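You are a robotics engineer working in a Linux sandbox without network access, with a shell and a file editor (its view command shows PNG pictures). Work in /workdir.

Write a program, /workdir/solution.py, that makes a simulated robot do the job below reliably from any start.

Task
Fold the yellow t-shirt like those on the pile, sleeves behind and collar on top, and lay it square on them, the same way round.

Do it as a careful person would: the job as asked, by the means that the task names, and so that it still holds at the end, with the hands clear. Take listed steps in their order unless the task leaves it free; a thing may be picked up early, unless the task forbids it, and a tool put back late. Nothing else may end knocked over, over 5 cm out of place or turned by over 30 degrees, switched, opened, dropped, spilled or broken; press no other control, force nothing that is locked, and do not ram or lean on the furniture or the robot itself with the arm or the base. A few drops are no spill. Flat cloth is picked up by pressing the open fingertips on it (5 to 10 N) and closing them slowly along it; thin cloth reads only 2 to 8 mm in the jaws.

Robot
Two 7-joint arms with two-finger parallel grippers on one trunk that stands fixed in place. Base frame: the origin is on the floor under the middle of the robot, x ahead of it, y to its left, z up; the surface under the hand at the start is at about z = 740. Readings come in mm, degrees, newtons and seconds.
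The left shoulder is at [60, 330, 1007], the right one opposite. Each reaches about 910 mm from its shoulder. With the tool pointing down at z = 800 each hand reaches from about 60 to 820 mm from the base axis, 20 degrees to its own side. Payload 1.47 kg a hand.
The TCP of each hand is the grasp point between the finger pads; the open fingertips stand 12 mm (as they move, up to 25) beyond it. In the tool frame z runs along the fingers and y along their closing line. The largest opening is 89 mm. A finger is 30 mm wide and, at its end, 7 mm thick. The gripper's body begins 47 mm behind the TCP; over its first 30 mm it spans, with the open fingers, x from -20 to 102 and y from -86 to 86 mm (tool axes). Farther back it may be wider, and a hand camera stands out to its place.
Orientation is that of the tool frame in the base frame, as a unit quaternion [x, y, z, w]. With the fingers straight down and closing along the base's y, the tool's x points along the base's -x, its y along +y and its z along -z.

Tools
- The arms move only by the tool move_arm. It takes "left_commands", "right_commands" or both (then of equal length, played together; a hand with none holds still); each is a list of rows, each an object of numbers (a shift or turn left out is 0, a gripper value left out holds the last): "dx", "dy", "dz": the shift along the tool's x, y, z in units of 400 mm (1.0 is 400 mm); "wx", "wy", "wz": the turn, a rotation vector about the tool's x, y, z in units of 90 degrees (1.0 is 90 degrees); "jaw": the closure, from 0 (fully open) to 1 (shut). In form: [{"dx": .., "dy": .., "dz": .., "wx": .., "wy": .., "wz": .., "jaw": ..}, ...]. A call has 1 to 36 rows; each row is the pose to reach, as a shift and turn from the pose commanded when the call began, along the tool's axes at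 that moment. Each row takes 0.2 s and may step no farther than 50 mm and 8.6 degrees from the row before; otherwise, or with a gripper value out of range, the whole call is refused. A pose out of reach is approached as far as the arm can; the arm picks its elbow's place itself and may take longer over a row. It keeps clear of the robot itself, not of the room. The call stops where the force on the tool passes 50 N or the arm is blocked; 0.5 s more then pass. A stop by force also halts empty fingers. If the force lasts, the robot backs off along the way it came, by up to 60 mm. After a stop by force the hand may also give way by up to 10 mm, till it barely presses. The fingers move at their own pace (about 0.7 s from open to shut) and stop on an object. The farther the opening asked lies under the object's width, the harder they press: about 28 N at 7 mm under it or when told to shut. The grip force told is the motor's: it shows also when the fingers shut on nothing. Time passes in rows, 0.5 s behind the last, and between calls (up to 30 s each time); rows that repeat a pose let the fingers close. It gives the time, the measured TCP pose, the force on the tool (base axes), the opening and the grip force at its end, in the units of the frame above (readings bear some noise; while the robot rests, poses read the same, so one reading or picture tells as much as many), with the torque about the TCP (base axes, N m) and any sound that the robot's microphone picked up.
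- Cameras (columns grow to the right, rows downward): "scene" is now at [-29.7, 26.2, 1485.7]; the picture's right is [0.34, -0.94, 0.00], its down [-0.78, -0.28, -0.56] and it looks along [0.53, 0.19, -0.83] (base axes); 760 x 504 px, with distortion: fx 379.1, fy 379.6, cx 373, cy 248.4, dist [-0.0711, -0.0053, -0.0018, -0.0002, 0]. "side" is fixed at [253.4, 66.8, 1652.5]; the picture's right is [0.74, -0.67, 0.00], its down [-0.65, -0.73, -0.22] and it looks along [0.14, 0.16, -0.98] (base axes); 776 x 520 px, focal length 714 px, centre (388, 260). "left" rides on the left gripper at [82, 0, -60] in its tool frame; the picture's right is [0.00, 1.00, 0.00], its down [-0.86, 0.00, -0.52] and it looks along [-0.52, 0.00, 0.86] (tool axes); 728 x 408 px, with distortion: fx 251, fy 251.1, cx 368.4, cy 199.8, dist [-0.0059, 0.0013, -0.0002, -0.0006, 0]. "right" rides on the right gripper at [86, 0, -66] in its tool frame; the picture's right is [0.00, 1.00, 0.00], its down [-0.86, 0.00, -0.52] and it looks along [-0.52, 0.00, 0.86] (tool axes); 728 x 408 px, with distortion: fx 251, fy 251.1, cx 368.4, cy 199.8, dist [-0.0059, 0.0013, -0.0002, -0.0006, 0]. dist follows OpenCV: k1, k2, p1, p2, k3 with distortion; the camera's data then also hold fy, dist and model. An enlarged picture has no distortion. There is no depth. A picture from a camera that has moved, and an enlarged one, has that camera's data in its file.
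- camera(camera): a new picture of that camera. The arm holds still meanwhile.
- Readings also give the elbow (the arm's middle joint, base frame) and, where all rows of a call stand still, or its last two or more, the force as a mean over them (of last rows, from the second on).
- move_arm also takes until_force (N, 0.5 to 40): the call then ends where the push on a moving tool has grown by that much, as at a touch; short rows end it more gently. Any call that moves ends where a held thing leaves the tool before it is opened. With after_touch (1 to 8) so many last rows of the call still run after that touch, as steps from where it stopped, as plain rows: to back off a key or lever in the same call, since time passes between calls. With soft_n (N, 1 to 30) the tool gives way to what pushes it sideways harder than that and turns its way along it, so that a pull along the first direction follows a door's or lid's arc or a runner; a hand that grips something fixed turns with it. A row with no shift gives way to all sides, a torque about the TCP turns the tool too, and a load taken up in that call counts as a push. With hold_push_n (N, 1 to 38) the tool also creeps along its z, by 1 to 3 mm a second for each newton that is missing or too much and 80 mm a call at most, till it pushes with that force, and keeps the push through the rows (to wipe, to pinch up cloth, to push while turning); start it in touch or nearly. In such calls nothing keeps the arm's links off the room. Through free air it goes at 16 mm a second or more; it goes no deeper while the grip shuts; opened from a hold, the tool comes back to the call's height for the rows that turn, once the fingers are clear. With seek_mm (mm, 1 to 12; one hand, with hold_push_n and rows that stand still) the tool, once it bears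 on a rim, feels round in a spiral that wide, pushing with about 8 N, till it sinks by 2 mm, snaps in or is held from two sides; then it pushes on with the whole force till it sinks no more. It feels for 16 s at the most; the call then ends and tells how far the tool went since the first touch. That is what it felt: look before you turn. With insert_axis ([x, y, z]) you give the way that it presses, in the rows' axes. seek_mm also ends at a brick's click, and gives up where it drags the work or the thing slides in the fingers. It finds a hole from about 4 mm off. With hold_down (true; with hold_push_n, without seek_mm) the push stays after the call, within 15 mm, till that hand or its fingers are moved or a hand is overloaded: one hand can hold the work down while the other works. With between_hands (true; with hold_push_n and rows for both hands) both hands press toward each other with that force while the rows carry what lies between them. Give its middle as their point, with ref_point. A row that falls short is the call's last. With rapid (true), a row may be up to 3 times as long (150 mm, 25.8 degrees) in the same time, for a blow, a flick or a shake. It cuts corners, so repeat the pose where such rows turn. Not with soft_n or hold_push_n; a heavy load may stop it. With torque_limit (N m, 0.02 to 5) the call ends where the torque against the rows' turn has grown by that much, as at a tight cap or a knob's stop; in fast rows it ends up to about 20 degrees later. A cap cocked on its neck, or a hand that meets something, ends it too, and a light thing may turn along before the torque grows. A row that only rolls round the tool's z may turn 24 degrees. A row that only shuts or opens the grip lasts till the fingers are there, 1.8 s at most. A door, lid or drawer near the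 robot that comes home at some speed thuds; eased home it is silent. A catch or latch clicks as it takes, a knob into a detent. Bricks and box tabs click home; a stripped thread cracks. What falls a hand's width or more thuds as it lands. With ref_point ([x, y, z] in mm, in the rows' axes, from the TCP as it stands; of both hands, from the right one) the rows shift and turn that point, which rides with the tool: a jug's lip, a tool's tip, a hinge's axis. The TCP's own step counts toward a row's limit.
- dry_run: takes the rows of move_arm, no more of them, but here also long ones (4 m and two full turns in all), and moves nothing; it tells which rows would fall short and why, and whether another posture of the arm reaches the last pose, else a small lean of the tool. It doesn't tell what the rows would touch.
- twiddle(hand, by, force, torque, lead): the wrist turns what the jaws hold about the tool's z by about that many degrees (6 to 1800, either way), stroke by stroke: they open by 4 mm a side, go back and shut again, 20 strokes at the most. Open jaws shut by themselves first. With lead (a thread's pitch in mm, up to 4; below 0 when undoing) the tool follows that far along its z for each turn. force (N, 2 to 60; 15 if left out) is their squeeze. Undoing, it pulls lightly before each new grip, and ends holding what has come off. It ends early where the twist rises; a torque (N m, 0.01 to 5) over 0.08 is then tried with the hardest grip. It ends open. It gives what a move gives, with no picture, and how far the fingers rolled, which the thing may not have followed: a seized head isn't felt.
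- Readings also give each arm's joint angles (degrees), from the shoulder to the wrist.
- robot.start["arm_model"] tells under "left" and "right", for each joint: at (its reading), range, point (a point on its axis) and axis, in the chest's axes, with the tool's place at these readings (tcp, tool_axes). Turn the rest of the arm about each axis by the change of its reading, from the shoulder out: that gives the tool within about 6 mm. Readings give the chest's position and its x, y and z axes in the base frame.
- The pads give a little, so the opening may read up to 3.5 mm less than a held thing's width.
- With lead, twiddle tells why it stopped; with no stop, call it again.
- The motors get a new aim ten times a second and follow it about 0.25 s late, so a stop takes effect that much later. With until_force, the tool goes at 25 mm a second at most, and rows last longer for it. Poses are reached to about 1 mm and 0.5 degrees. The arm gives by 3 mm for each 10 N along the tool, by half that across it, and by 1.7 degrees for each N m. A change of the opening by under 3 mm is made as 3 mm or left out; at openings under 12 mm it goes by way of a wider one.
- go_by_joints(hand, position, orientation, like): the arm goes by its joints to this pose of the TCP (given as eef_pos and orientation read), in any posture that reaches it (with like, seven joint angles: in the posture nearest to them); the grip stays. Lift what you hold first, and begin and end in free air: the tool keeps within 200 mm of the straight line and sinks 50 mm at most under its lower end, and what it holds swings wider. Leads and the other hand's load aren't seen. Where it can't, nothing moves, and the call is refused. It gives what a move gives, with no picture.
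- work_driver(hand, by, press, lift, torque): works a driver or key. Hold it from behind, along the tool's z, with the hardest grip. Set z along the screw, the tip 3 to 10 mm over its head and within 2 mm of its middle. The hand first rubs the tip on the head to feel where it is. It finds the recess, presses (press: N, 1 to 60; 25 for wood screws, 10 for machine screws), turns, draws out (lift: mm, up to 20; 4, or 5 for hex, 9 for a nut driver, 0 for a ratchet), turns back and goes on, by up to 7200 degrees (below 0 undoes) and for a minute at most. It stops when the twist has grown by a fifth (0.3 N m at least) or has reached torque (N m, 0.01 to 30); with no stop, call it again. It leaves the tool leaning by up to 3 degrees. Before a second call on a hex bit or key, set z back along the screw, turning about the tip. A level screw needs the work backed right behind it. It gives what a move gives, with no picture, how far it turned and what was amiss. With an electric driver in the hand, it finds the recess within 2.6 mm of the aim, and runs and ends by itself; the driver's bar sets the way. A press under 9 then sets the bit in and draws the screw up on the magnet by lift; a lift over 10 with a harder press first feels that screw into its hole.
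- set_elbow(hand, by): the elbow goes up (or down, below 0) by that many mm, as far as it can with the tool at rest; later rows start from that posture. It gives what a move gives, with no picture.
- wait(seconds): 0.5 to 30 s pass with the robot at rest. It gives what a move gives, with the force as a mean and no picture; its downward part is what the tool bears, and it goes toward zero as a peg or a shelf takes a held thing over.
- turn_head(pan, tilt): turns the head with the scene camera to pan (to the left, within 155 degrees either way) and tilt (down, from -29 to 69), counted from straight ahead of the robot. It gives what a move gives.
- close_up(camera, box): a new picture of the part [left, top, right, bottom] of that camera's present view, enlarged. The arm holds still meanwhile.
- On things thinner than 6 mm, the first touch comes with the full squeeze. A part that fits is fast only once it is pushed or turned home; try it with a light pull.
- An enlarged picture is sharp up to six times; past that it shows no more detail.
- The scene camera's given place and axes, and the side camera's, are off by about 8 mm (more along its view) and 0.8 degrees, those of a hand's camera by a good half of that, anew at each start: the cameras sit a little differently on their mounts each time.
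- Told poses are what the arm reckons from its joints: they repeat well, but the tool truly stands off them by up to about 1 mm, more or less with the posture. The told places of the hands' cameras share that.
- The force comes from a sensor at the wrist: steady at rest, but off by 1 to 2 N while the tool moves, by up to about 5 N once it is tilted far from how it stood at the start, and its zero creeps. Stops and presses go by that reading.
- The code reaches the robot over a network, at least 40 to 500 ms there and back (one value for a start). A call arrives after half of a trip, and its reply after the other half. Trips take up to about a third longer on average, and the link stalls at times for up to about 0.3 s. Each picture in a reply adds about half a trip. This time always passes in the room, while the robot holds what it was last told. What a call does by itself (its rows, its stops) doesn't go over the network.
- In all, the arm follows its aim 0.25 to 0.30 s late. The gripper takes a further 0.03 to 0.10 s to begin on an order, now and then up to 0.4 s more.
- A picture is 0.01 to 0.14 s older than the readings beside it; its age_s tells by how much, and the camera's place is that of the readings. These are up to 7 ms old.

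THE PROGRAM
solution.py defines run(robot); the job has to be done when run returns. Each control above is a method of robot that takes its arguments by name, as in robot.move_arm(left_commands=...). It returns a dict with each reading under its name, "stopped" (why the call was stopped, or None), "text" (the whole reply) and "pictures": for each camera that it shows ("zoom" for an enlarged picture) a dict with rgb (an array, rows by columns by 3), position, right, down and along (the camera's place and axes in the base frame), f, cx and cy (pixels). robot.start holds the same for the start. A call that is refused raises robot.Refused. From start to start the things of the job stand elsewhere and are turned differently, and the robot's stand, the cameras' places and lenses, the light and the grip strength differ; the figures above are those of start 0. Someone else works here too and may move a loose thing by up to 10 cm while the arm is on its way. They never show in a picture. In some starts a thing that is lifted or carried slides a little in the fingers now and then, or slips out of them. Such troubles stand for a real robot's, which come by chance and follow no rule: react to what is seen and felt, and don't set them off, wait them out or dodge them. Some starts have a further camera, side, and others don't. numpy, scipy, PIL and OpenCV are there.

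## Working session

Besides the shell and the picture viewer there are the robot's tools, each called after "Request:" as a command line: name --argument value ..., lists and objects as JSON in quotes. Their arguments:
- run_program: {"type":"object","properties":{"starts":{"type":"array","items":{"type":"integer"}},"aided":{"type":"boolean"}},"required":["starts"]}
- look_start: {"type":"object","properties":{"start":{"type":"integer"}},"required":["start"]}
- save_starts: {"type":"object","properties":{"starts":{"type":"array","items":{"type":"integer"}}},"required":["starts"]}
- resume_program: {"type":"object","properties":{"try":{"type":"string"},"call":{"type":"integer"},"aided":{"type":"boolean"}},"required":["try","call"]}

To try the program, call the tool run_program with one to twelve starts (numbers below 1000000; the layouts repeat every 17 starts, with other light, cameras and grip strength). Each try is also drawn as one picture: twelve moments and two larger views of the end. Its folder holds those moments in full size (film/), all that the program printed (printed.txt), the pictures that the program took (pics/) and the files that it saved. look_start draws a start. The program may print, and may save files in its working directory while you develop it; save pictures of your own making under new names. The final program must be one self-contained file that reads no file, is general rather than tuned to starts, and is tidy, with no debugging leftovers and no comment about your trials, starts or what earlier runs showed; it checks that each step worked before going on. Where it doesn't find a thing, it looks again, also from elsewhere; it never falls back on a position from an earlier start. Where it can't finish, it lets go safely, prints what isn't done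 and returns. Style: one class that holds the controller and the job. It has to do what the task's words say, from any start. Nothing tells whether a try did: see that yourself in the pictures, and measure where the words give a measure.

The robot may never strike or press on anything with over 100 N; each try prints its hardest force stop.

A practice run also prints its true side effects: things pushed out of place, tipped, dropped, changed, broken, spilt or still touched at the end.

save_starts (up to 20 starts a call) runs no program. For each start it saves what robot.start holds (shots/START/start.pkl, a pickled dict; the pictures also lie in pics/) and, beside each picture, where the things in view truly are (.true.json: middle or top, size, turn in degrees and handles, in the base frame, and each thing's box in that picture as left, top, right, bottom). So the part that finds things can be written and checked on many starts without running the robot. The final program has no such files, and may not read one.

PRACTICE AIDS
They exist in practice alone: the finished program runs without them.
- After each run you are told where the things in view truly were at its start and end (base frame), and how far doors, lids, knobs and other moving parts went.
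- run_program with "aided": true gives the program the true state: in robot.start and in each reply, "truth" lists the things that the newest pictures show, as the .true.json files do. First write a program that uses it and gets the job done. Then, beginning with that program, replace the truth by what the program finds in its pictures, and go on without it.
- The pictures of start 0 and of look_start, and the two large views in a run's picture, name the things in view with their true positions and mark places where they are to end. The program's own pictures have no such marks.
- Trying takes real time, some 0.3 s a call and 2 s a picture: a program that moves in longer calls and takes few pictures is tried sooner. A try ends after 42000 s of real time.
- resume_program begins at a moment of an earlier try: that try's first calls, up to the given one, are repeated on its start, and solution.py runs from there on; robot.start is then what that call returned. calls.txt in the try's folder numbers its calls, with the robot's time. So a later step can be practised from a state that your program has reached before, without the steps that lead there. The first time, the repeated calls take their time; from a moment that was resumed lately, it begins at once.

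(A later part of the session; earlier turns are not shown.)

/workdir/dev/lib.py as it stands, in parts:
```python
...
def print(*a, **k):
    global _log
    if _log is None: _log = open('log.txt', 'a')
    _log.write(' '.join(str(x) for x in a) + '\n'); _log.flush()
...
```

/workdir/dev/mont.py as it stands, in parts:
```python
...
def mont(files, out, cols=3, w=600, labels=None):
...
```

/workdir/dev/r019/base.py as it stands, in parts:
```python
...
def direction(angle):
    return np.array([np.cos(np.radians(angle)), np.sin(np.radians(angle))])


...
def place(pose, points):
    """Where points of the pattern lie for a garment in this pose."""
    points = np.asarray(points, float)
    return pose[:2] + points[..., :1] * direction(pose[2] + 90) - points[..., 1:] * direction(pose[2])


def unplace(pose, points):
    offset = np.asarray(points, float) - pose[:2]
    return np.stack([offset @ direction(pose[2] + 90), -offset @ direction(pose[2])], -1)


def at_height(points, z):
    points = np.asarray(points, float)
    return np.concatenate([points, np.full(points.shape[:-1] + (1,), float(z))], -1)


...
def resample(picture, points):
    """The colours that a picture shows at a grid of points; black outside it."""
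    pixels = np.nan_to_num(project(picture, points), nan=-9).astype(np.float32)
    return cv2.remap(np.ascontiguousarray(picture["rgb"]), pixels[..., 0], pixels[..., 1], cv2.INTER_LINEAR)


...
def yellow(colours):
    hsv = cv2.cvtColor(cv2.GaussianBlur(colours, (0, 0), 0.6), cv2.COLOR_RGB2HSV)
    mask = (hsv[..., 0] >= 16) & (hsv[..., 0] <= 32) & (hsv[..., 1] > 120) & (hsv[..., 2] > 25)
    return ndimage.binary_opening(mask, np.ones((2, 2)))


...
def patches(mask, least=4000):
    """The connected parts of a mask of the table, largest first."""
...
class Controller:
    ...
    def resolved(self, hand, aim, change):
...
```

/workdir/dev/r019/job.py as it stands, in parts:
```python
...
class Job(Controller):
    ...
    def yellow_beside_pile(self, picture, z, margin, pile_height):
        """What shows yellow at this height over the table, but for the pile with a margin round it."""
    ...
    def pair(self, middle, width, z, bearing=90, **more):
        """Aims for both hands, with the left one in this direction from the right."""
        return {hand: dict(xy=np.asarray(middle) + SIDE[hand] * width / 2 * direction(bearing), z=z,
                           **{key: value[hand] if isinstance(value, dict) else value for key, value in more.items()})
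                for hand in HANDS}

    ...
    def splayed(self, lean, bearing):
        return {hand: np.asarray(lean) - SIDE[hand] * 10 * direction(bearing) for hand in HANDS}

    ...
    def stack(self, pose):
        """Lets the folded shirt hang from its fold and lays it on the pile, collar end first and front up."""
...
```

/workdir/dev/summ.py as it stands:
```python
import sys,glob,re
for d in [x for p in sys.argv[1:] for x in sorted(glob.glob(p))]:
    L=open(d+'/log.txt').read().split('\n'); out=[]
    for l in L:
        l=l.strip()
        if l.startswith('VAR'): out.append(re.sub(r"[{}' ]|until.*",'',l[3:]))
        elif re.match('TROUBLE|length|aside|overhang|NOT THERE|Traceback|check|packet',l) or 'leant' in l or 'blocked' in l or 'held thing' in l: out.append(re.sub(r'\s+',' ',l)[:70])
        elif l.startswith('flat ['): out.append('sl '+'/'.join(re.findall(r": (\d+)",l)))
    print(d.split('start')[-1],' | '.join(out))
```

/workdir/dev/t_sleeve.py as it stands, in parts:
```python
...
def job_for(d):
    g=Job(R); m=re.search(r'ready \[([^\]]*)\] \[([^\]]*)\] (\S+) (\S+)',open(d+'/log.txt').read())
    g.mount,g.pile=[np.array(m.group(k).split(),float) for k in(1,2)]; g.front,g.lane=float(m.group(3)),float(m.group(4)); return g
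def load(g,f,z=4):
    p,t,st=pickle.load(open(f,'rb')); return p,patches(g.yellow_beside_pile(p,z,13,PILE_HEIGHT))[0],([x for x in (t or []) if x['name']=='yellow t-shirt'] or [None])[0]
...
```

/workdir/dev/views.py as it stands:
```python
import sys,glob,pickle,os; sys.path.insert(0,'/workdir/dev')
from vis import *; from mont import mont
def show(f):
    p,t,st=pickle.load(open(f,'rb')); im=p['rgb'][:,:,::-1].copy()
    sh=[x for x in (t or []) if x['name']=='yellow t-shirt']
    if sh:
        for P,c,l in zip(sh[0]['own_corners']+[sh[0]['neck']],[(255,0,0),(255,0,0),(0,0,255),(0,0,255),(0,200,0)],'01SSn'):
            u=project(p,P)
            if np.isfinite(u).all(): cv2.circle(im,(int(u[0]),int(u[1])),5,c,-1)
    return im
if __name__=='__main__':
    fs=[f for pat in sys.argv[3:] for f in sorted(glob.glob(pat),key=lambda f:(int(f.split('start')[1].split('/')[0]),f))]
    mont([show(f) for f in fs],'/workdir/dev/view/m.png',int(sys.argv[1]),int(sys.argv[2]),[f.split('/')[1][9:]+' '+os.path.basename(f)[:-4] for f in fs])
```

View /workdir/dev/view/m.png

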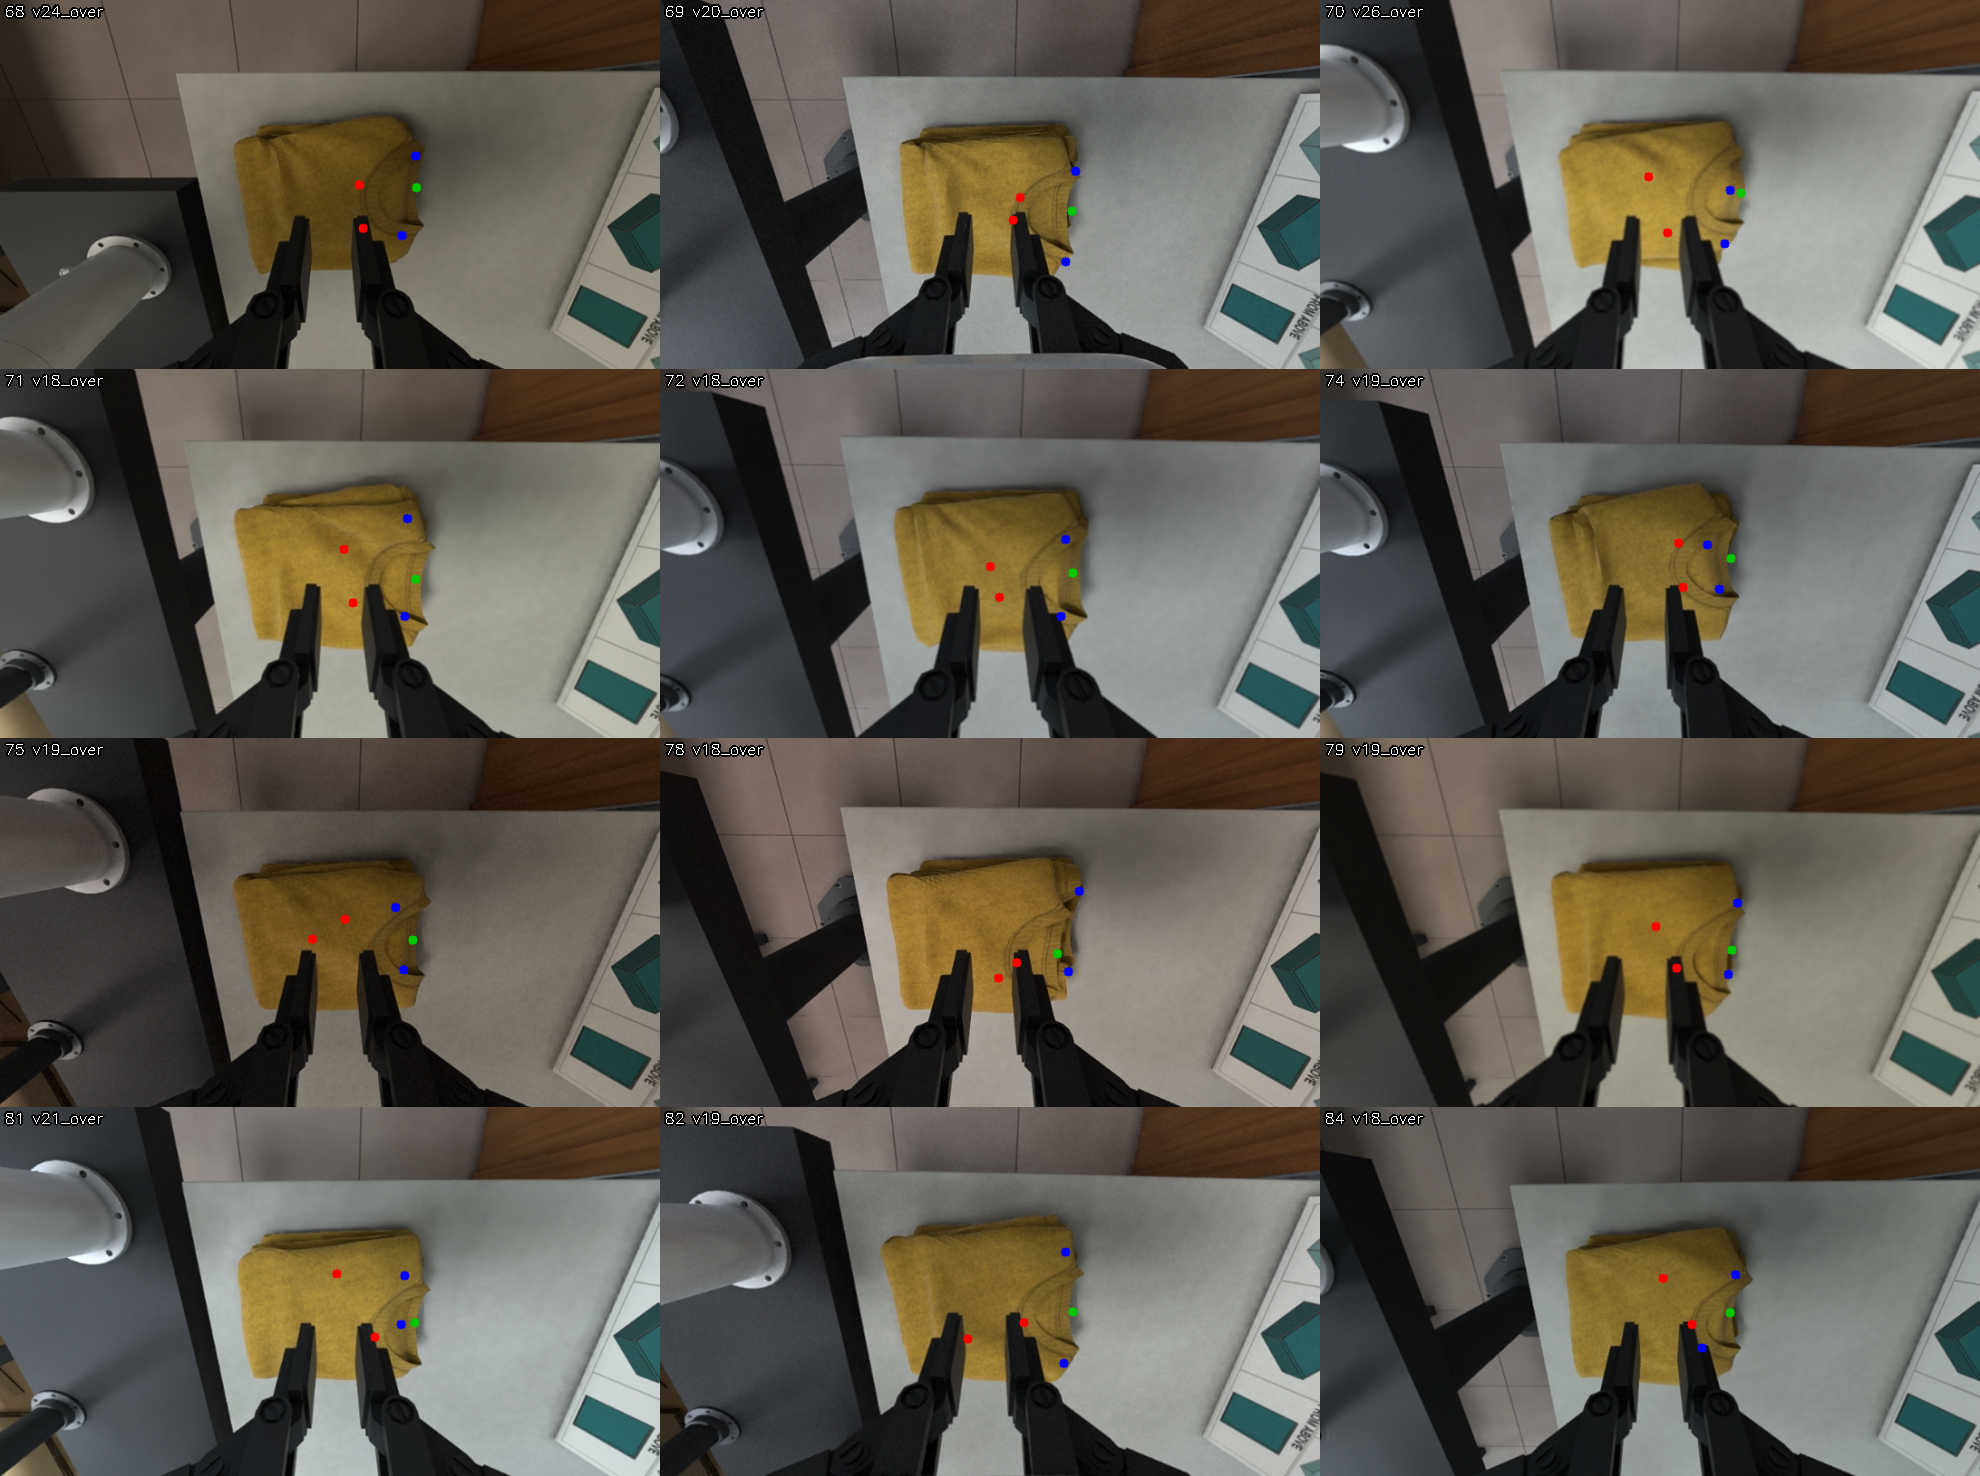

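```bash
cd /workdir; cat dev/offs2.py; python3 dev/offs2.py 'runs/019_*' | cut -c1-220; for s in 68 74 72 75; do ls runs/019_start$s/v*.pkl | tail -7 | head -5; done > /tmp/l.txt; python3 - <<'E'
import sys,pickle,os; sys.path.insert(0,'/workdir/dev')
from views import *
fs=[f for f in open('/tmp/l.txt').read().split() if 'pile' not in f]
mont([show(f) for f in fs],'/workdir/dev/view/m.png',4,480,[f.split('/')[1][9:]+' '+os.path.basename(f)[:-4] for f in fs])
E
```

```text
import sys,glob,pickle; sys.path.insert(0,'/workdir/dev')
from base import *
np.set_printoptions(precision=0,suppress=True,linewidth=200,sign=' ')
def load(f):
    p,t,st=pickle.load(open(f,'rb')); sh=[x for x in t if x['name']=='yellow t-shirt'][0]
    tips={h:np.array(st[h+'_eef_pos'])+Rotation.from_quat(st[h+'_orientation']).apply([0,0,FINGERTIP]) for h in HANDS}
    return np.array(sh['neck']),np.array(sh['own_corners'][:2]),tips,t
for d in [x for p in sys.argv[1:] for x in sorted(glob.glob(p))]:
    try: fs={k:sorted(glob.glob(d+f'/v*{k}.pkl'))[-1] for k in('half','grip','pile','hang','placed')}
    except IndexError: continue
    out=[]
    for k in ('half','grip','pile','hang','placed'):
        n,h,tips,t=load(fs[k])
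        if k=='half': tips=load(fs['grip'])[2]
        if k=='placed': tips=load(fs['hang'])[2]
        u=unit(tips['left']-tips['right']); m=(tips['left']+tips['right'])/2
        hs=sorted(((h-m)@u).round().astype(int).tolist())
        out.append(f"{k} n{(n-m)@u:4.0f} h{hs[0]:4d},{hs[1]:4d}"+(f" dz n{m[2]-n[2]:4.0f} h{sorted((m[2]-h[:,2]).round().astype(int).tolist())}" if k=='hang' else ''))
    print(d[-11:].replace('start',''),' | '.join(out))
019_68 half n  -2 h -17,  25 | grip n   3 h -14,  24 | pile n  16 h -35,  41 | hang n   5 h -36,  40 dz n 189 h[179, 203] | placed n  35 h -33,  75
019_69 half n   3 h -10,  24 | grip n   3 h -12,  18 | pile n  -3 h -72,  45 | hang n  -1 h -52,  47 dz n 189 h[195, 196] | placed n   4 h -74,  56
019_70 half n   4 h -20,   2 | grip n   7 h -18,   2 | pile n  18 h -48,  21 | hang n  17 h -44,  21 dz n 191 h[194, 208] | placed n  24 h -58,  29
019_71 half n  -4 h  -8,  25 | grip n  -2 h  -3,  23 | pile n  -9 h -46,  63 | hang n -10 h -47,  64 dz n 201 h[185, 202] | placed n  -8 h -66,  68
019_72 half n  -1 h -22,  18 | grip n   4 h -20,  14 | pile n  13 h -39,  47 | hang n  14 h -42,  48 dz n 194 h[193, 198] | placed n  16 h -47,  57
019_74 half n   3 h  12,  18 | grip n   6 h  12,  17 | pile n  14 h  -6,  49 | hang n  12 h  -7,  53 dz n 191 h[179, 195] | placed n  30 h  -7,  54
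019_75 half n  -6 h  -9,  31 | grip n  -4 h  -4,  32 | pile n   1 h -29,  44 | hang n   1 h -31,  43 dz n 203 h[171, 192] | placed n   6 h -33,  53
019_78 half n -11 h  -6,  21 | grip n  -8 h  -8,  19 | pile n -10 h -18,  55 | hang n -15 h -18,  61 dz n 173 h[194, 207] | placed n  -1 h -27,  79
019_79 half n  -4 h -15,   8 | grip n  -5 h -16,   7 | pile n  -7 h -33,  34 | hang n -16 h -32,  40 dz n 187 h[191, 204] | placed n   1 h -34,  60
019_81 half n  -4 h  29,  31 | grip n  -5 h  28,  31 | pile n -17 h -17,  32 | hang n -17 h -21,  45 dz n 204 h[184, 189] | placed n -15 h -16,  51
019_82 half n  -8 h  -1,  29 | grip n  -9 h  -5,  22 | pile n -14 h -57,  58 | hang n -13 h -55,  58 dz n 206 h[191, 198] | placed n  -0 h -69,  77
019_84 half n  12 h -30,  26 | grip n  12 h -34,  21 | pile n   8 h -42,  61 | hang n   2 h -27,  74 dz n 192 h[179, 215] | placed n  17 h -34,  71
```

View /workdir/dev/view/m.png

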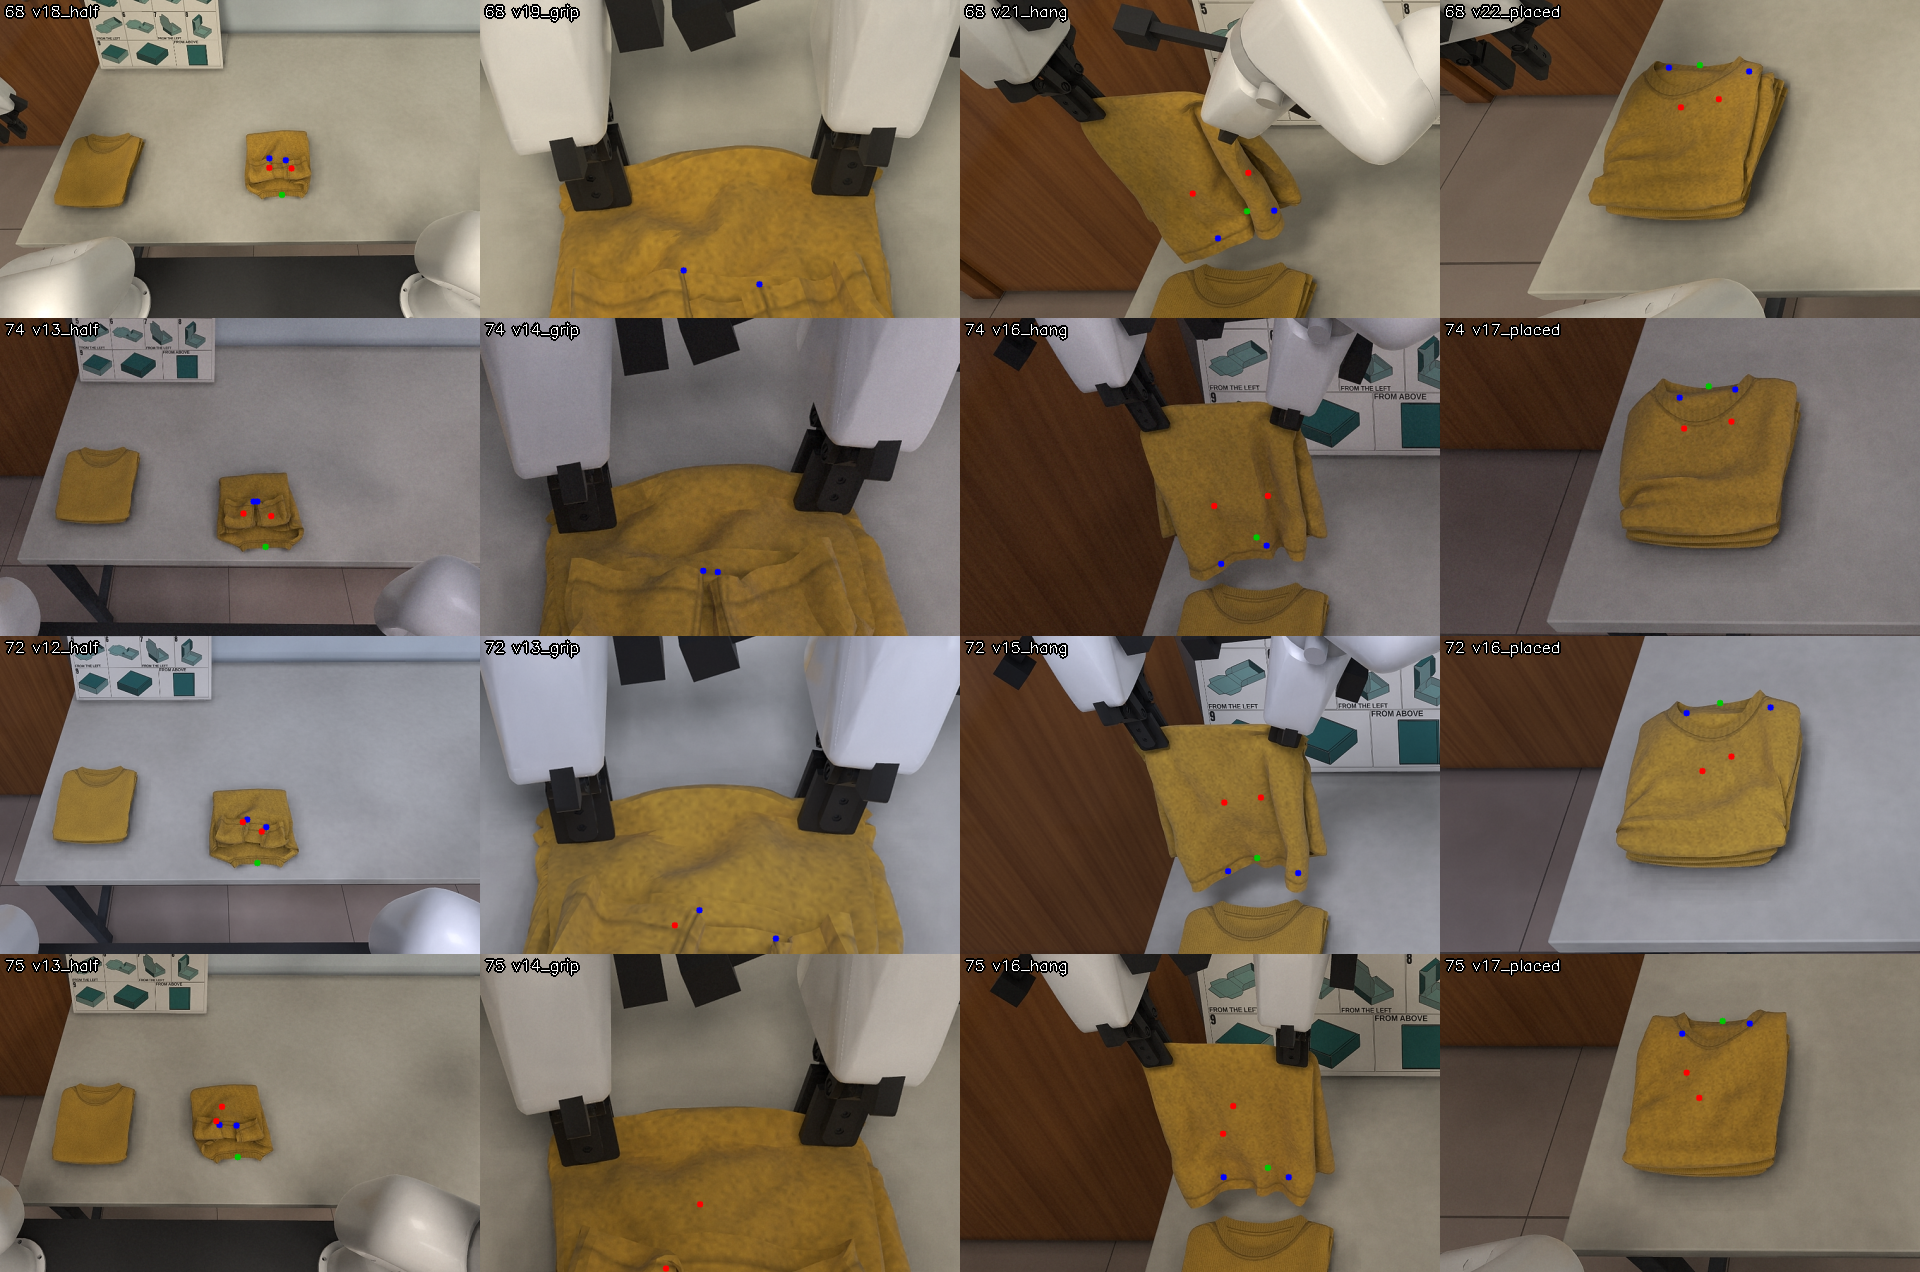

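```bash
cd /workdir; python3 - <<'E'
import sys,glob,re; sys.path.insert(0,'/workdir/dev')
from t_sleeve import *
for d in sorted(glob.glob('runs/019_*')):
    g=job_for(d); ahead=direction(g.pile[2]); out=d[-2:]+' pile %s '%g.pile
    for down,z,lean in((-25,182,0),(80,132,7),(196,12,18)):
        leg=g.pair(place(g.pile,(-8,down)),138,PILE_HEIGHT+z,g.pile[2]+90,lean=g.splayed(lean*ahead,g.pile[2]+90),side=g.pile[2]+90)
        out+=' | '+' '.join(str(g.resolved(h,dict(gap=0),leg[h])['lean']) for h in HANDS)
    print(out)
E
for s in 68 74 72 75 82; do grep -A30 "view .* pile" runs/019_start$s/log.txt | grep -E "^ +[lr] \[" | head -4 | cut -c1-130; echo; done
```

```text
68 pile [499. 466.  -1.]  | [ -0. -10.] [21. 42.] | [  7. -10.] [15. 26.] | [ 18. -10.] [19. 12.]
69 pile [647. 220.   2.]  | [  0. -10.] [16. 23.] | [  7. -10.] [ 7. 10.] | [18. -9.] [18. 11.]
70 pile [549. 218.   1.]  | [  0. -10.] [ 3. 13.] | [  7. -10.] [ 7. 10.] | [ 8. -8.] [18. 10.]
71 pile [548. 219.   1.]  | [  0. -10.] [ 3. 13.] | [  7. -10.] [ 7. 10.] | [ 8. -8.] [18. 10.]
72 pile [598. 272.   4.]  | [  1. -10.] [14. 23.] | [  8. -10.] [ 6. 10.] | [19. -9.] [17. 11.]
74 pile [597. 267.  -1.]  | [ -0. -10.] [13. 22.] | [  7. -10.] [ 7. 10.] | [ 18. -10.] [18. 10.]
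75 pile [500. 219.   0.]  | [  0. -10.] [-0. 10.] | [  7. -10.] [ 7. 10.] | [-1. -6.] [18. 10.]
78 pile [698. 270.   3.]  | [  3. -10.] [30. 34.] | [  8. -10.] [13. 16.] | [18. -9.] [17. 11.]
79 pile [698. 268.   0.]  | [  4. -10.] [29. 33.] | [  7. -10.] [13. 16.] | [ 18. -10.] [18. 10.]
81 pile [500. 217.  -1.]  | [ -0. -10.] [ 0. 10.] | [  7. -10.] [ 7. 10.] | [-1. -6.] [18. 10.]
82 pile [501. 266.  -1.]  | [ -0. -10.] [ 2. 12.] | [  7. -10.] [ 7. 10.] | [  1. -10.] [18. 10.]
84 pile [697. 268.   0.]  | [  4. -10.] [29. 33.] | [  7. -10.] [13. 16.] | [ 18. -10.] [18. 10.]
      l [523.8 525.3 267.7] F [0.3, -2.7, 0.7] gap 6.8 21.2 q [-13, 9, -16, 95, 11, 81, 59]
      r [522.5 391.  274.4] F [0.2, 2.6, -0.6] gap 6.1 22.7 q [44, 49, 20, 61, -15, 23, -28]
      l [303.3 525.7  58.9] F [1.4, -0.5, 2.1] gap 6.8 21.6 q [-19, -20, -33, 164, 19, 31, 22]
      r [305.2 391.2  59.8] F [-0.4, 0.5, 0.9] gap 6.1 22.8 q [72, 57, 6, 60, -26, 49, -1]

      l [620.1 326.6 266.6] F [0.0, -1.5, -0.6] gap 6.5 23.8 q [-21, 17, 20, 87, 5, 77, 88]
      r [623.5 190.6 269.6] F [0.0, 1.5, -0.3] gap 6.5 21.1 q [23, 43, 32, 60, -16, 55, -42]
      l [402.6 325.4  59.5] F [1.2, -2.2, 1.3] gap 6.8 24.4 q [-8, -17, 11, 167, 48, 17, 48]
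      r [404.7 187.7  58.8] F [-0.3, 1.4, 0.4] gap 6.5 21.4 q [41, 30, 19, 109, -40, 29, -2]

      l [621.6 326.8 268.7] F [-0.4, -0.9, -0.1] gap 8.0 17.8 q [-18, 17, 17, 86, 5, 78, 87]
      r [622.9 189.  272.8] F [0.3, 0.8, 0.3] gap 5.2 13.8 q [26, 41, 24, 61, -10, 53, -45]
      l [402.4 323.9  59.3] F [0.8, -0.5, 1.3] gap 8.0 18.6 q [-6, -17, 9, 167, 48, 16, 49]
      r [403.7 186.6  58. ] F [0.7, 0.4, 1.8] gap 5.6 14.5 q [47, 29, 12, 110, -34, 27, -5]

      l [523.6 278.7 274.5] F [0.1, -0.4, -0.6] gap 6.7 13.3 q [-20, -3, 20, 109, 11, 74, 88]
      r [524.7 141.5 274.7] F [0.4, 0.7, -0.1] gap 6.4 10.7 q [28, 35, 24, 62, -7, 78, -42]
      l [303.1 279.8  56.4] F [0.8, -0.2, 3.7] gap 7.3 13.5 q [-13, -32, 24, 171, 28, 43, 77]
      r [301.5 141.7  57.4] F [0.8, 0.9, 0.9] gap 6.4 11.0 q [46, 16, 18, 129, -43, 24, 11]

      l [524.2 327.9 275.7] F [0.5, -0.1, 0.0] gap 6.8 25.1 q [-19, -3, 14, 109, 11, 75, 83]
      r [527.9 190.3 276.3] F [-0.3, 0.4, -0.5] gap 6.5 8.0 q [31, 36, 24, 62, -8, 70, -41]
      l [298.7 324.4  59.1] F [1.5, -0.5, 3.3] gap 6.8 24.8 q [-18, -32, 14, 171, 23, 45, 68]
      r [303.2 185.5  58. ] F [-0.2, 0.3, 0.3] gap 6.5 7.2 q [53, 22, 15, 120, -40, 27, 8]
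```

```bash
cd /workdir; python3 dev/summ.py 'runs/019_*'; python3 dev/views.py 4 480 'runs/019_start78/v09*' 'runs/019_start78/v1[0-6]*'; grep -E "half|collar|move|flat" runs/019_start78/log.txt | grep -v move_arm | cut -c1-200
```

```text
68 sleeve_sum:222,hem_sum:178,settle:1, | sl 227/180 | sl 234/206 | sl 203/209 | sl 222/214 | length 205 -1 [-90. 87.] 214 0.87 | aside 0 | overhang [0, 0, 0, 0] [16 -1]
69 sleeve_sum:230,hem_sum:178,settle:10, | sl 198/198 | sl 198/201 | length 200 9 [-86. 100.] 210 0.82 | aside 10 | overhang [0, 0, 0, 0] [-16 6]
70 sleeve_sum:226,hem_sum:170,settle:10, | TROUBLE the pinch at a corner missed | sl 226/157 | sl 238/160 | sl 181/196 | sl 187/207 | length 202 -2 [-102. 84.] 212 0.81 | aside 4 | overhang [0, 0, 0, 0] [16 -7]
71 sleeve_sum:222,hem_sum:178,settle:1, | sl 231/231 | length 205 -2 [-96. 90.] 212 0.97 | aside -2 | overhang [0, 0, 0, 0] [-14 10]
72 sleeve_sum:230,hem_sum:178,settle:10, | sl 229/233 | length 205 -5 [-103. 91.] 213 0.81 | aside 5 | overhang [0, 0, 0, 0] [2 8]
74 sleeve_sum:226,hem_sum:170,settle:10, | sl 230/194 | sl 229/230 | NOT THERE | length 200 -8 [-105. 86.] 208 0.79 | aside 3 | overhang [0, 0, 0, 0] [26 12]
75 sleeve_sum:230,hem_sum:178,settle:10, | sl 181/234 | sl 195/242 | length 210 -4 [-94. 87.] 219 0.95 | aside -2 | overhang [0, 0, 0, 0] [ 8 -3]
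78 sleeve_sum:222,hem_sum:178,settle:1, | sl 237/228 | length 226 -8 [-107. 81.] 234 0.89 | aside 2 | overhang [0, 0, 0, 0] [-26 24]
79 sleeve_sum:226,hem_sum:170,settle:10, | sl 208/236 | sl 215/243 | length 211 -2 [-97. 96.] 218 0.81 | aside -2 | overhang [0, 0, 0, 0] [-8 6]
81 sleeve_sum:222,hem_sum:178,settle:1, | TROUBLE the pinch at a corner missed | sl 233/214 | sl 234/233 | length 207 -19 [-107. 67.] 218 0.84 | aside 2 | overhang [0, 0, 0, 0] [-14 -1]
82 sleeve_sum:226,hem_sum:170,settle:10, | sl 206/175 | sl 215/186 | length 211 -1 [-92. 98.] 223 0.92 | aside 0 | overhang [0, 0, 0, 0] [-12 7]
84 sleeve_sum:230,hem_sum:178,settle:10, | sl 237/237 | length 215 -3 [-113. 98.] 224 0.55 | aside 17 | overhang [0, 0, 0, 0] [ 6 -7]
   view 9 flat
   flat [ 407. -174.  198.] 0.99 {'left': 237, 'right': 228}
   move left left [-154.  400.] -26
   move left right [-239.  102.] 12
   collar [-10.  -0.] [{'left': 100, 'right': 236}, {'left': 87, 'right': 214}, {'left': 80, 'right': 157}]
   move right right [149. 399.] 27
   move right left [198.  92.] 15
   collar [6. 2.] [{'left': 102, 'right': 87}, {'left': 90, 'right': 83}, {'left': 92, 'right': 73}]
   half 12
   view 12 half
```

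View /workdir/dev/view/m.png

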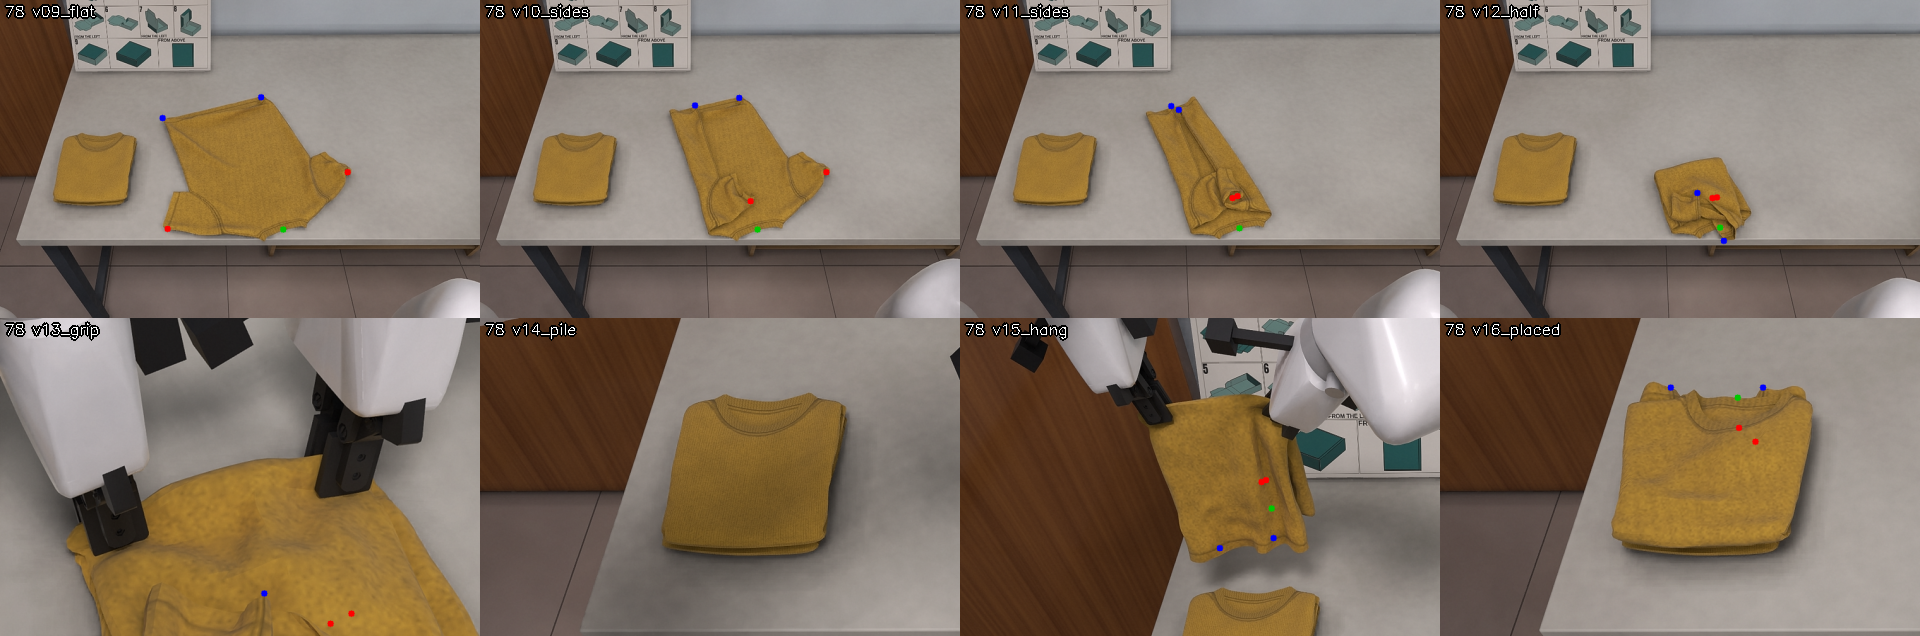

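```bash
cd /workdir; grep -l -E "held thing|left the|slipped" runs/01[2-9]*/log.txt; grep -h -E "TROUBLE|STOP" runs/01[4-9]*/log.txt | sed -E 's/.*STOP/STOP/; s/[0-9.]+/N/g' | cut -c1-110 | sort | uniq -c | sort -rn | head -20; for s in 70 81; do grep -B14 -m1 "TROUBLE" runs/019_start$s/log.txt | cut -c1-190; echo; done
```

```text
runs/012_start10/log.txt
runs/012_start14/log.txt
runs/014_start9/log.txt
runs/015_start19/log.txt
runs/016_start48/log.txt
runs/018_start53/log.txt
     42 STOP stopped in row N (left hand): the force on the tool changed by as much as was asked; the commanded pose n
     38 STOP stopped in row N (right hand): the force on the tool changed by as much as was asked; the commanded pose 
      7    TROUBLE the pinch at a corner missed
      4 STOP stopped in row N (right hand): the force on the tool passed its limit at N N (the readings are from after
      4 STOP stopped in row N (left hand): the held thing left the tool; the commanded pose is now the measured one
      4 STOP stopped in row N (left hand): the arm was blocked; the commanded pose is now the measured one left hand o
      2 STOP stopped in row N (left hand): the force on the tool passed its limit at N N (the readings are from after 
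      1 STOP stopped in row N (left hand): the held thing left the tool; the commanded pose is now the measured one st
      1 STOP stopped in row N (left hand): the arm was blocked (hand on something outside); the commanded pose is now 
      1 STOP stopped in row N (left hand): the arm was blocked (forearm on something outside); the commanded pose is n
      1    TROUBLE the sides would not stay folded
      1    TROUBLE the shirt would not lie flat
      1    TROUBLE the shirt slipped out of the fingers
      1    TROUBLE the shirt has shifted
      1    TROUBLE a side would not stay folded
      l [432.6 -28.5   2.8] F [-1.1, -0.1, 8.3] gap 3.2 4.4 q [35, 26, 9, 118, -7, 35, 37]
#19 wait rows 0 wall 50/214 t=30.2
   pinched {'left': (2.7, 3.2)}
#20 move_arm rows 23 wall 201/415 t=36.4
      l [669.7  74.3  15.9] F [-0.1, 0.1, 0.0] gap 2.9 2.8 q [10, 52, 20, 73, -19, 58, -93]
   pile (0.88, array([548.2, 216.6,  -0.4]))
   view 3 rope
   pinch {'right': (array([ 382., -163.]), 10, array([0., 0.]))}
#22 move_arm rows 6 wall 89/520 t=39.4
      r [ 381.7 -162.6   11.3] F [0.1, -0.3, 0.2] gap 25.6 0.1 q [12, 3, 16, 151, -2, 26, 19]
#23 move_arm rows 9 wall 99/619 t=42.0
      r [ 384.2 -162.4    2.3] F [-1.3, 0.4, 7.3] gap 0.0 11.6 q [12, 5, 15, 151, -3, 23, 19]
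#24 wait rows 0 wall 61/680 t=43.3
   pinched {'right': (2.1, 0.0)}
   TROUBLE the pinch at a corner missed

#18 move_arm rows 9 wall 65/132 t=25.4
      l [435.9   4.8   3.1] F [-2.0, 0.5, 7.0] gap 3.5 3.7 q [33, 24, 8, 123, -6, 34, 36]
#19 wait rows 0 wall 41/174 t=26.5
   pinched {'left': (3.0, 3.5)}
#20 move_arm rows 25 wall 220/394 t=33.1
      l [668.1  74.9  15.5] F [-0.3, -0.2, 0.4] gap 2.3 27.8 q [10, 51, 19, 74, -18, 57, -93]
   pile (0.93, array([499.1, 217.9,   0.1]))
   view 3 rope
   pinch {'right': (array([ 408., -218.]), 33, array([0., 0.]))}
#22 move_arm rows 6 wall 107/510 t=36.3
      r [ 409.4 -219.7   10.9] F [0.1, -0.2, 0.4] gap 26.4 0.0 q [8, 4, 10, 150, -1, 26, -15]
#23 move_arm rows 9 wall 101/611 t=38.9
      r [ 409.7 -218.1    2.9] F [-0.8, -0.8, 7.4] gap 0.0 23.0 q [8, 5, 9, 150, -2, 24, -14]
   pinched {'right': (2.9, 0.0)}
   TROUBLE the pinch at a corner missed
```

```bash
cd /workdir; python3 - <<'E'
import sys,glob,re; sys.path.insert(0,'/workdir/dev')
from t_sleeve import *
for d in sorted(glob.glob('runs/019_*'))+sorted(glob.glob('runs/018_*')):
    g=job_for(d)
    L=open(d+'/log.txt').read(); m=re.findall(r'pile \([\d.]+, array\(\[([^\]]*)\]',L); g.pile=np.array([float(x) for x in m[-1].split(',')])
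    out=d[-11:]
    for name in('placed','over'):
        fs=sorted(glob.glob(d+f'/v*{name}.pkl'))
        if not fs: continue
        p,t,st=pickle.load(open(fs[-1],'rb'))
        out+=f' {name} '+str([round(sum(q.area for q in patches(g.yellow_beside_pile(p,55,mg,62),40))) for mg in (0,5,10,15,20)])
        if name=='over':
            grid=np.stack(np.meshgrid(np.arange(-160.,160),np.arange(-60.,280),indexing='ij'),-1)
            mk=yellow(resample(p,at_height(place(g.pile,grid),740+55))); lab,n=ndimage.label(mk); mk=lab==np.argmax(np.bincount(lab.ravel())[1:])+1
            P=grid[mk]; out+=' ext %s %s'%(np.percentile(P[:,0],[.1,99.9]),np.percentile(P[:,1],[.1,99.9]))
            sh=[x for x in t if x['name']=='yellow t-shirt'][0]; K=unplace(g.pile,np.array(sh['corners'])[:,:2]); out+=' true %s %s neck %s'%(np.array([K[:,0].min(),K[:,0].max()]),np.array([K[:,1].min(),K[:,1].max()]),unplace(g.pile,np.array(sh['neck'][:2])))
    print(out)
E
```

```text
019_start68 placed [0, 0, 0, 0, 0] over [696, 148, 0, 0, 0] ext [-105.  101.] [ -1. 221.] true [-100.   99.] [ 20. 215.] neck [17.  8.]
019_start69 placed [1064, 244, 0, 0, 0] over [1016, 600, 60, 0, 0] ext [-110.   90.] [ 10. 221.] true [-96.  84.] [ 11. 217.] neck [-13.  12.]
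019_start70 placed [704, 144, 0, 0, 0] over [72, 0, 0, 0, 0] ext [-100.   93.] [ -0. 213.] true [-100.   96.] [ 21. 212.] neck [13.  5.]
019_start71 placed [560, 176, 0, 0, 0] over [2260, 1276, 552, 132, 0] ext [-116.  101.] [-10. 221.] true [-94. 105.] [ 21. 218.] neck [-13.   6.]
019_start72 placed [0, 0, 0, 0, 0] over [1960, 1056, 560, 316, 0] ext [-118.   97.] [ -8. 221.] true [-100.   93.] [ 27. 213.] neck [-0. 11.]
019_start74 placed [408, 88, 0, 0, 0] over [824, 116, 0, 0, 0] ext [-101.  101.] [  6. 227.] true [-90. 109.] [ 16. 218.] neck [16. 15.]
019_start75 placed [72, 0, 0, 0, 0] over [340, 0, 0, 0, 0] ext [-100.   98.] [ -4. 220.] true [-95.  84.] [  3. 219.] neck [-2.  7.]
019_start78 placed [400, 0, 0, 0, 0] over [2188, 448, 0, 0, 0] ext [-106.   97.] [ 10. 231.] true [-94.  89.] [ 13. 225.] neck [-19.  30.]
019_start79 placed [584, 0, 0, 0, 0] over [2692, 1496, 548, 216, 0] ext [-117.   93.] [ 11. 231.] true [-111.   92.] [ 23. 218.] neck [-17.  13.]
019_start81 placed [0, 0, 0, 0, 0] over [452, 72, 0, 0, 0] ext [-104.   93.] [  1. 225.] true [-92.  92.] [ -5. 217.] neck [-25.   5.]
019_start82 placed [528, 64, 0, 0, 0] over [2484, 988, 304, 0, 0] ext [-109.  107.] [  4. 231.] true [-94. 107.] [ -9. 215.] neck [-11.   6.]
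019_start84 placed [192, 0, 0, 0, 0] over [948, 532, 232, 0, 0] ext [-112.   95.] [  2. 217.] true [-93. 100.] [ 10. 219.] neck [-10.  13.]
018_start51 placed [0, 0, 0, 0, 0]
018_start52 placed [1976, 716, 244, 0, 0]
018_start53 placed [1040, 236, 0, 0, 0]
018_start55 placed [0, 0, 0, 0, 0]
018_start57 placed [1192, 332, 0, 0, 0]
018_start58
018_start59 placed [524, 152, 0, 0, 0]
018_start61 placed [640, 64, 0, 0, 0]
018_start62 placed [900, 380, 84, 0, 0]
018_start64 placed [716, 0, 0, 0, 0]
018_start65 placed [104, 0, 0, 0, 0]
018_start67 placed [2512, 1600, 664, 124, 0]
```

```bash
cd /workdir; for f in runs/014_start9 runs/015_start19 runs/016_start48 runs/018_start53; do echo == $f; grep -B5 -A6 -m1 -E "held thing|slipped" $f/log.txt | cut -c1-170; done; grep -c -E "passed its limit|blocked" runs/01[4-9]*/log.txt | grep -v ":0"
```

```text
== runs/014_start9
      l [428.3 214.8  53.4] F [0.4, -0.7, 0.1] gap 30.4 0.0 q [22, -1, -5, 146, 0, 35, 17]
#17 move_arm rows 10 wall 11/75 t=21.6
      l [430.7 215.9  37.4] F [1.2, -0.5, 4.6] gap 0.0 15.9 q [22, 2, -5, 146, 0, 32, 17]
   pinched {'left': np.float64(37.4)}
PROBE False
#18 move_arm rows 1 wall 5/80 t=22.5 STOP stopped in row 1 (left hand): the held thing left the tool; the commanded pose is now the measured one
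      l [429.9 216.   55.7] F [0.0, -0.1, 0.2] gap 0.0 15.9 q [22, -1, -5, 145, 0, 35, 17]
   NOT THERE
   view 2 probe
#20 move_arm rows 1 wall 5/87 t=23.6 STOP stopped in row 1 (left hand): the force on the tool passed its limit at 50 N (the readings are from after the stop); the command
      l [429.8 216.1  41.1] F [0.5, -0.5, 0.6] gap 0.0 15.9 q [22, 2, -5, 146, 0, 33, 17]
   NOT THERE
== runs/015_start19
#32 move_arm rows 11 wall 78/1207 t=52.5
      l [437.9  15.    1.8] F [-0.7, 0.6, 6.8] gap 6.4 3.3 q [19, 23, 21, 128, -25, 29, -30]
      r [ 439.8 -270.1    3.3] F [-0.1, 1.2, 6.5] gap 4.8 7.6 q [-4, 6, 12, 153, -7, 16, 105]
#33 wait rows 0 wall 41/1247 t=53.6
   pinched {'left': (1.3, 6.4), 'right': (2.8, 4.8)}
#34 move_arm rows 8 wall 69/1316 t=55.2 STOP stopped in row 5 (left hand): the held thing left the tool; the commanded pose is now the measured one
      l [333.7   5.9 235.4] F [-0.1, 0.7, -0.1] gap 0.0 15.8 q [14, -6, 31, 117, 9, 74, -49]
      r [ 335.6 -284.4  236.8] F [0.3, -0.2, 0.1] gap 3.6 4.5 q [-4, -33, 10, 139, 6, 80, 94]
   NOT THERE
   hang 290
   TROUBLE the shirt slipped out of the fingers
#35 move_arm rows 7 wall 66/1382 t=58.0
== runs/016_start48
#41 move_arm rows 9 wall 92/1658 t=80.1
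      l [668.   45.1   1.8] F [-1.3, -0.7, 6.5] gap 6.7 3.2 q [12, 53, 17, 74, -10, 52, 25]
      r [ 656.5 -250.4    1.8] F [-1.5, 1.8, 7.5] gap 2.2 25.0 q [-2, 40, 9, 96, 0, 44, 7]
#42 wait rows 0 wall 50/1709 t=81.4
   pinched {'left': (1.2, 6.7), 'right': (1.3, 2.2)}
#43 move_arm rows 5 wall 116/1825 t=83.8 STOP stopped in row 4 (left hand): the held thing left the tool; the commanded pose is now the measured one
      l [663.1 -30.8  43.5] F [0.4, -0.3, 0.2] gap 0.0 16.2 q [20, 56, 17, 63, -10, 60, 31]
   NOT THERE
#44 move_arm rows 9 wall 161/1986 t=87.3
      l [331.5 500.  260. ] F [0.3, -0.2, -0.2] gap 21.8 0.0 q [-20, -32, -9, 136, -5, 75, -7]
#45 move_arm rows 5 wall 77/2064 t=89.3
      r [ 660.  -128.2   10.3] F [-0.3, 0.2, 1.2] gap 2.2 25.2 q [9, 44, 10, 88, -1, 47, 19]
== runs/018_start53
#64 move_arm rows 9 wall 73/3002 t=124.5
      l [669.3  -2.4   1.9] F [-0.2, -0.9, 6.6] gap 5.6 3.7 q [12, 61, 27, 63, -21, 59, 34]
      r [381.4  71.    4.6] F [0.7, -1.6, 8.3] gap 2.4 28.0 q [11, 31, 44, 124, -62, 37, 75]
#65 wait rows 0 wall 38/3041 t=125.7
   pinched {'left': (1.4, 5.6), 'right': (0.7, 2.4)}
#66 move_arm rows 8 wall 49/3090 t=127.2 STOP stopped in row 4 (left hand): the held thing left the tool; the commanded pose is now the measured one
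      l [666.6 -52.2  33.8] F [0.4, 0.0, 0.0] gap 0.0 22.7 q [16, 59, 27, 61, -21, 58, 37]
      r [374.1 -31.6  71.3] F [0.4, -0.1, 0.2] gap 2.4 28.0 q [-17, 5, 64, 139, -22, 35, 46]
   NOT THERE
#67 move_arm rows 5 wall 57/3147 t=129.0
      r [ 367.4 -151.8   12.8] F [0.6, 0.2, 0.4] gap 2.4 27.8 q [-25, 6, 56, 149, -20, 32, 43]
#68 move_arm rows 4 wall 47/3194 t=130.6
runs/014_start10/log.txt:4
runs/014_start11/log.txt:3
runs/014_start16/log.txt:3
runs/014_start9/log.txt:2
```

```bash
cd /workdir; grep -l "pinch at a corner missed" runs/01[4-9]*/log.txt; python3 - <<'E'
import sys,glob,re,os; sys.path.insert(0,'/workdir/dev')
from t_sleeve import *
from views import show
ims=[];ls=[]
for f in sorted(glob.glob('runs/01[4-9]*/log.txt')):
    L=open(f).read().split('\n')
    for i,l in enumerate(L):
        if 'pinch at a corner missed' in l:
            back=L[:i][::-1]; v=next(x for x in back if x.startswith('   view')); pin=next(x for x in back if x.startswith('   pinch {'))
            k=int(v.split()[1]); d=os.path.dirname(f); pf=glob.glob(d+f'/v{k:02d}_*.pkl')[0]; p,t,st=pickle.load(open(pf,'rb'))
            m=re.search(r'array\(\[\s*([-\d.]+),\s*([-\d.]+)\]\), (-?\d+)',pin); xy=np.array([float(m.group(1)),float(m.group(2))]); side=float(m.group(3))
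            grid=np.stack(np.meshgrid(xy[0]+150-np.arange(400)*.75,xy[1]+150-np.arange(400)*.75,indexing='ij'),-1)
            im=resample(p,at_height(grid,744))[:,:,::-1].copy()
            for s in(-1,1):
                c=s*16*direction(side+90); a,b=c+15*direction(side),c-15*direction(side)
                cv2.line(im,(int(200-a[1]/.75),int(200-a[0]/.75)),(int(200-b[1]/.75),int(200-b[0]/.75)),(255,0,0),2)
            ims.append(im); ls.append(d[5:]+' '+v.strip()); print(d,pin.strip(),[x.strip() for x in back[:4] if 'pinched' in x])
mont(ims,'dev/view/m.png',4,400,ls)
E
```

```text
runs/014_start10/log.txt
runs/019_start70/log.txt
runs/019_start81/log.txt
runs/014_start10 pinch {'right': (array([644., 140.]), 91, array([-0., 25.]))} []
runs/014_start10 pinch {'right': (array([644., 140.]), 90, array([-0., 25.]))} []
runs/014_start10 pinch {'right': (array([644., 140.]), 91, array([-0., 25.]))} []
runs/014_start10 pinch {'right': (array([644., 140.]), 91, array([-0., 25.]))} []
runs/014_start10 pinch {'right': (array([644., 140.]), 81, array([ 3., 20.]))} []
runs/019_start70 pinch {'right': (array([ 382., -163.]), 10, array([0., 0.]))} ["pinched {'right': (2.1, 0.0)}"]
runs/019_start81 pinch {'right': (array([ 408., -218.]), 33, array([0., 0.]))} ["pinched {'right': (2.9, 0.0)}"]
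```

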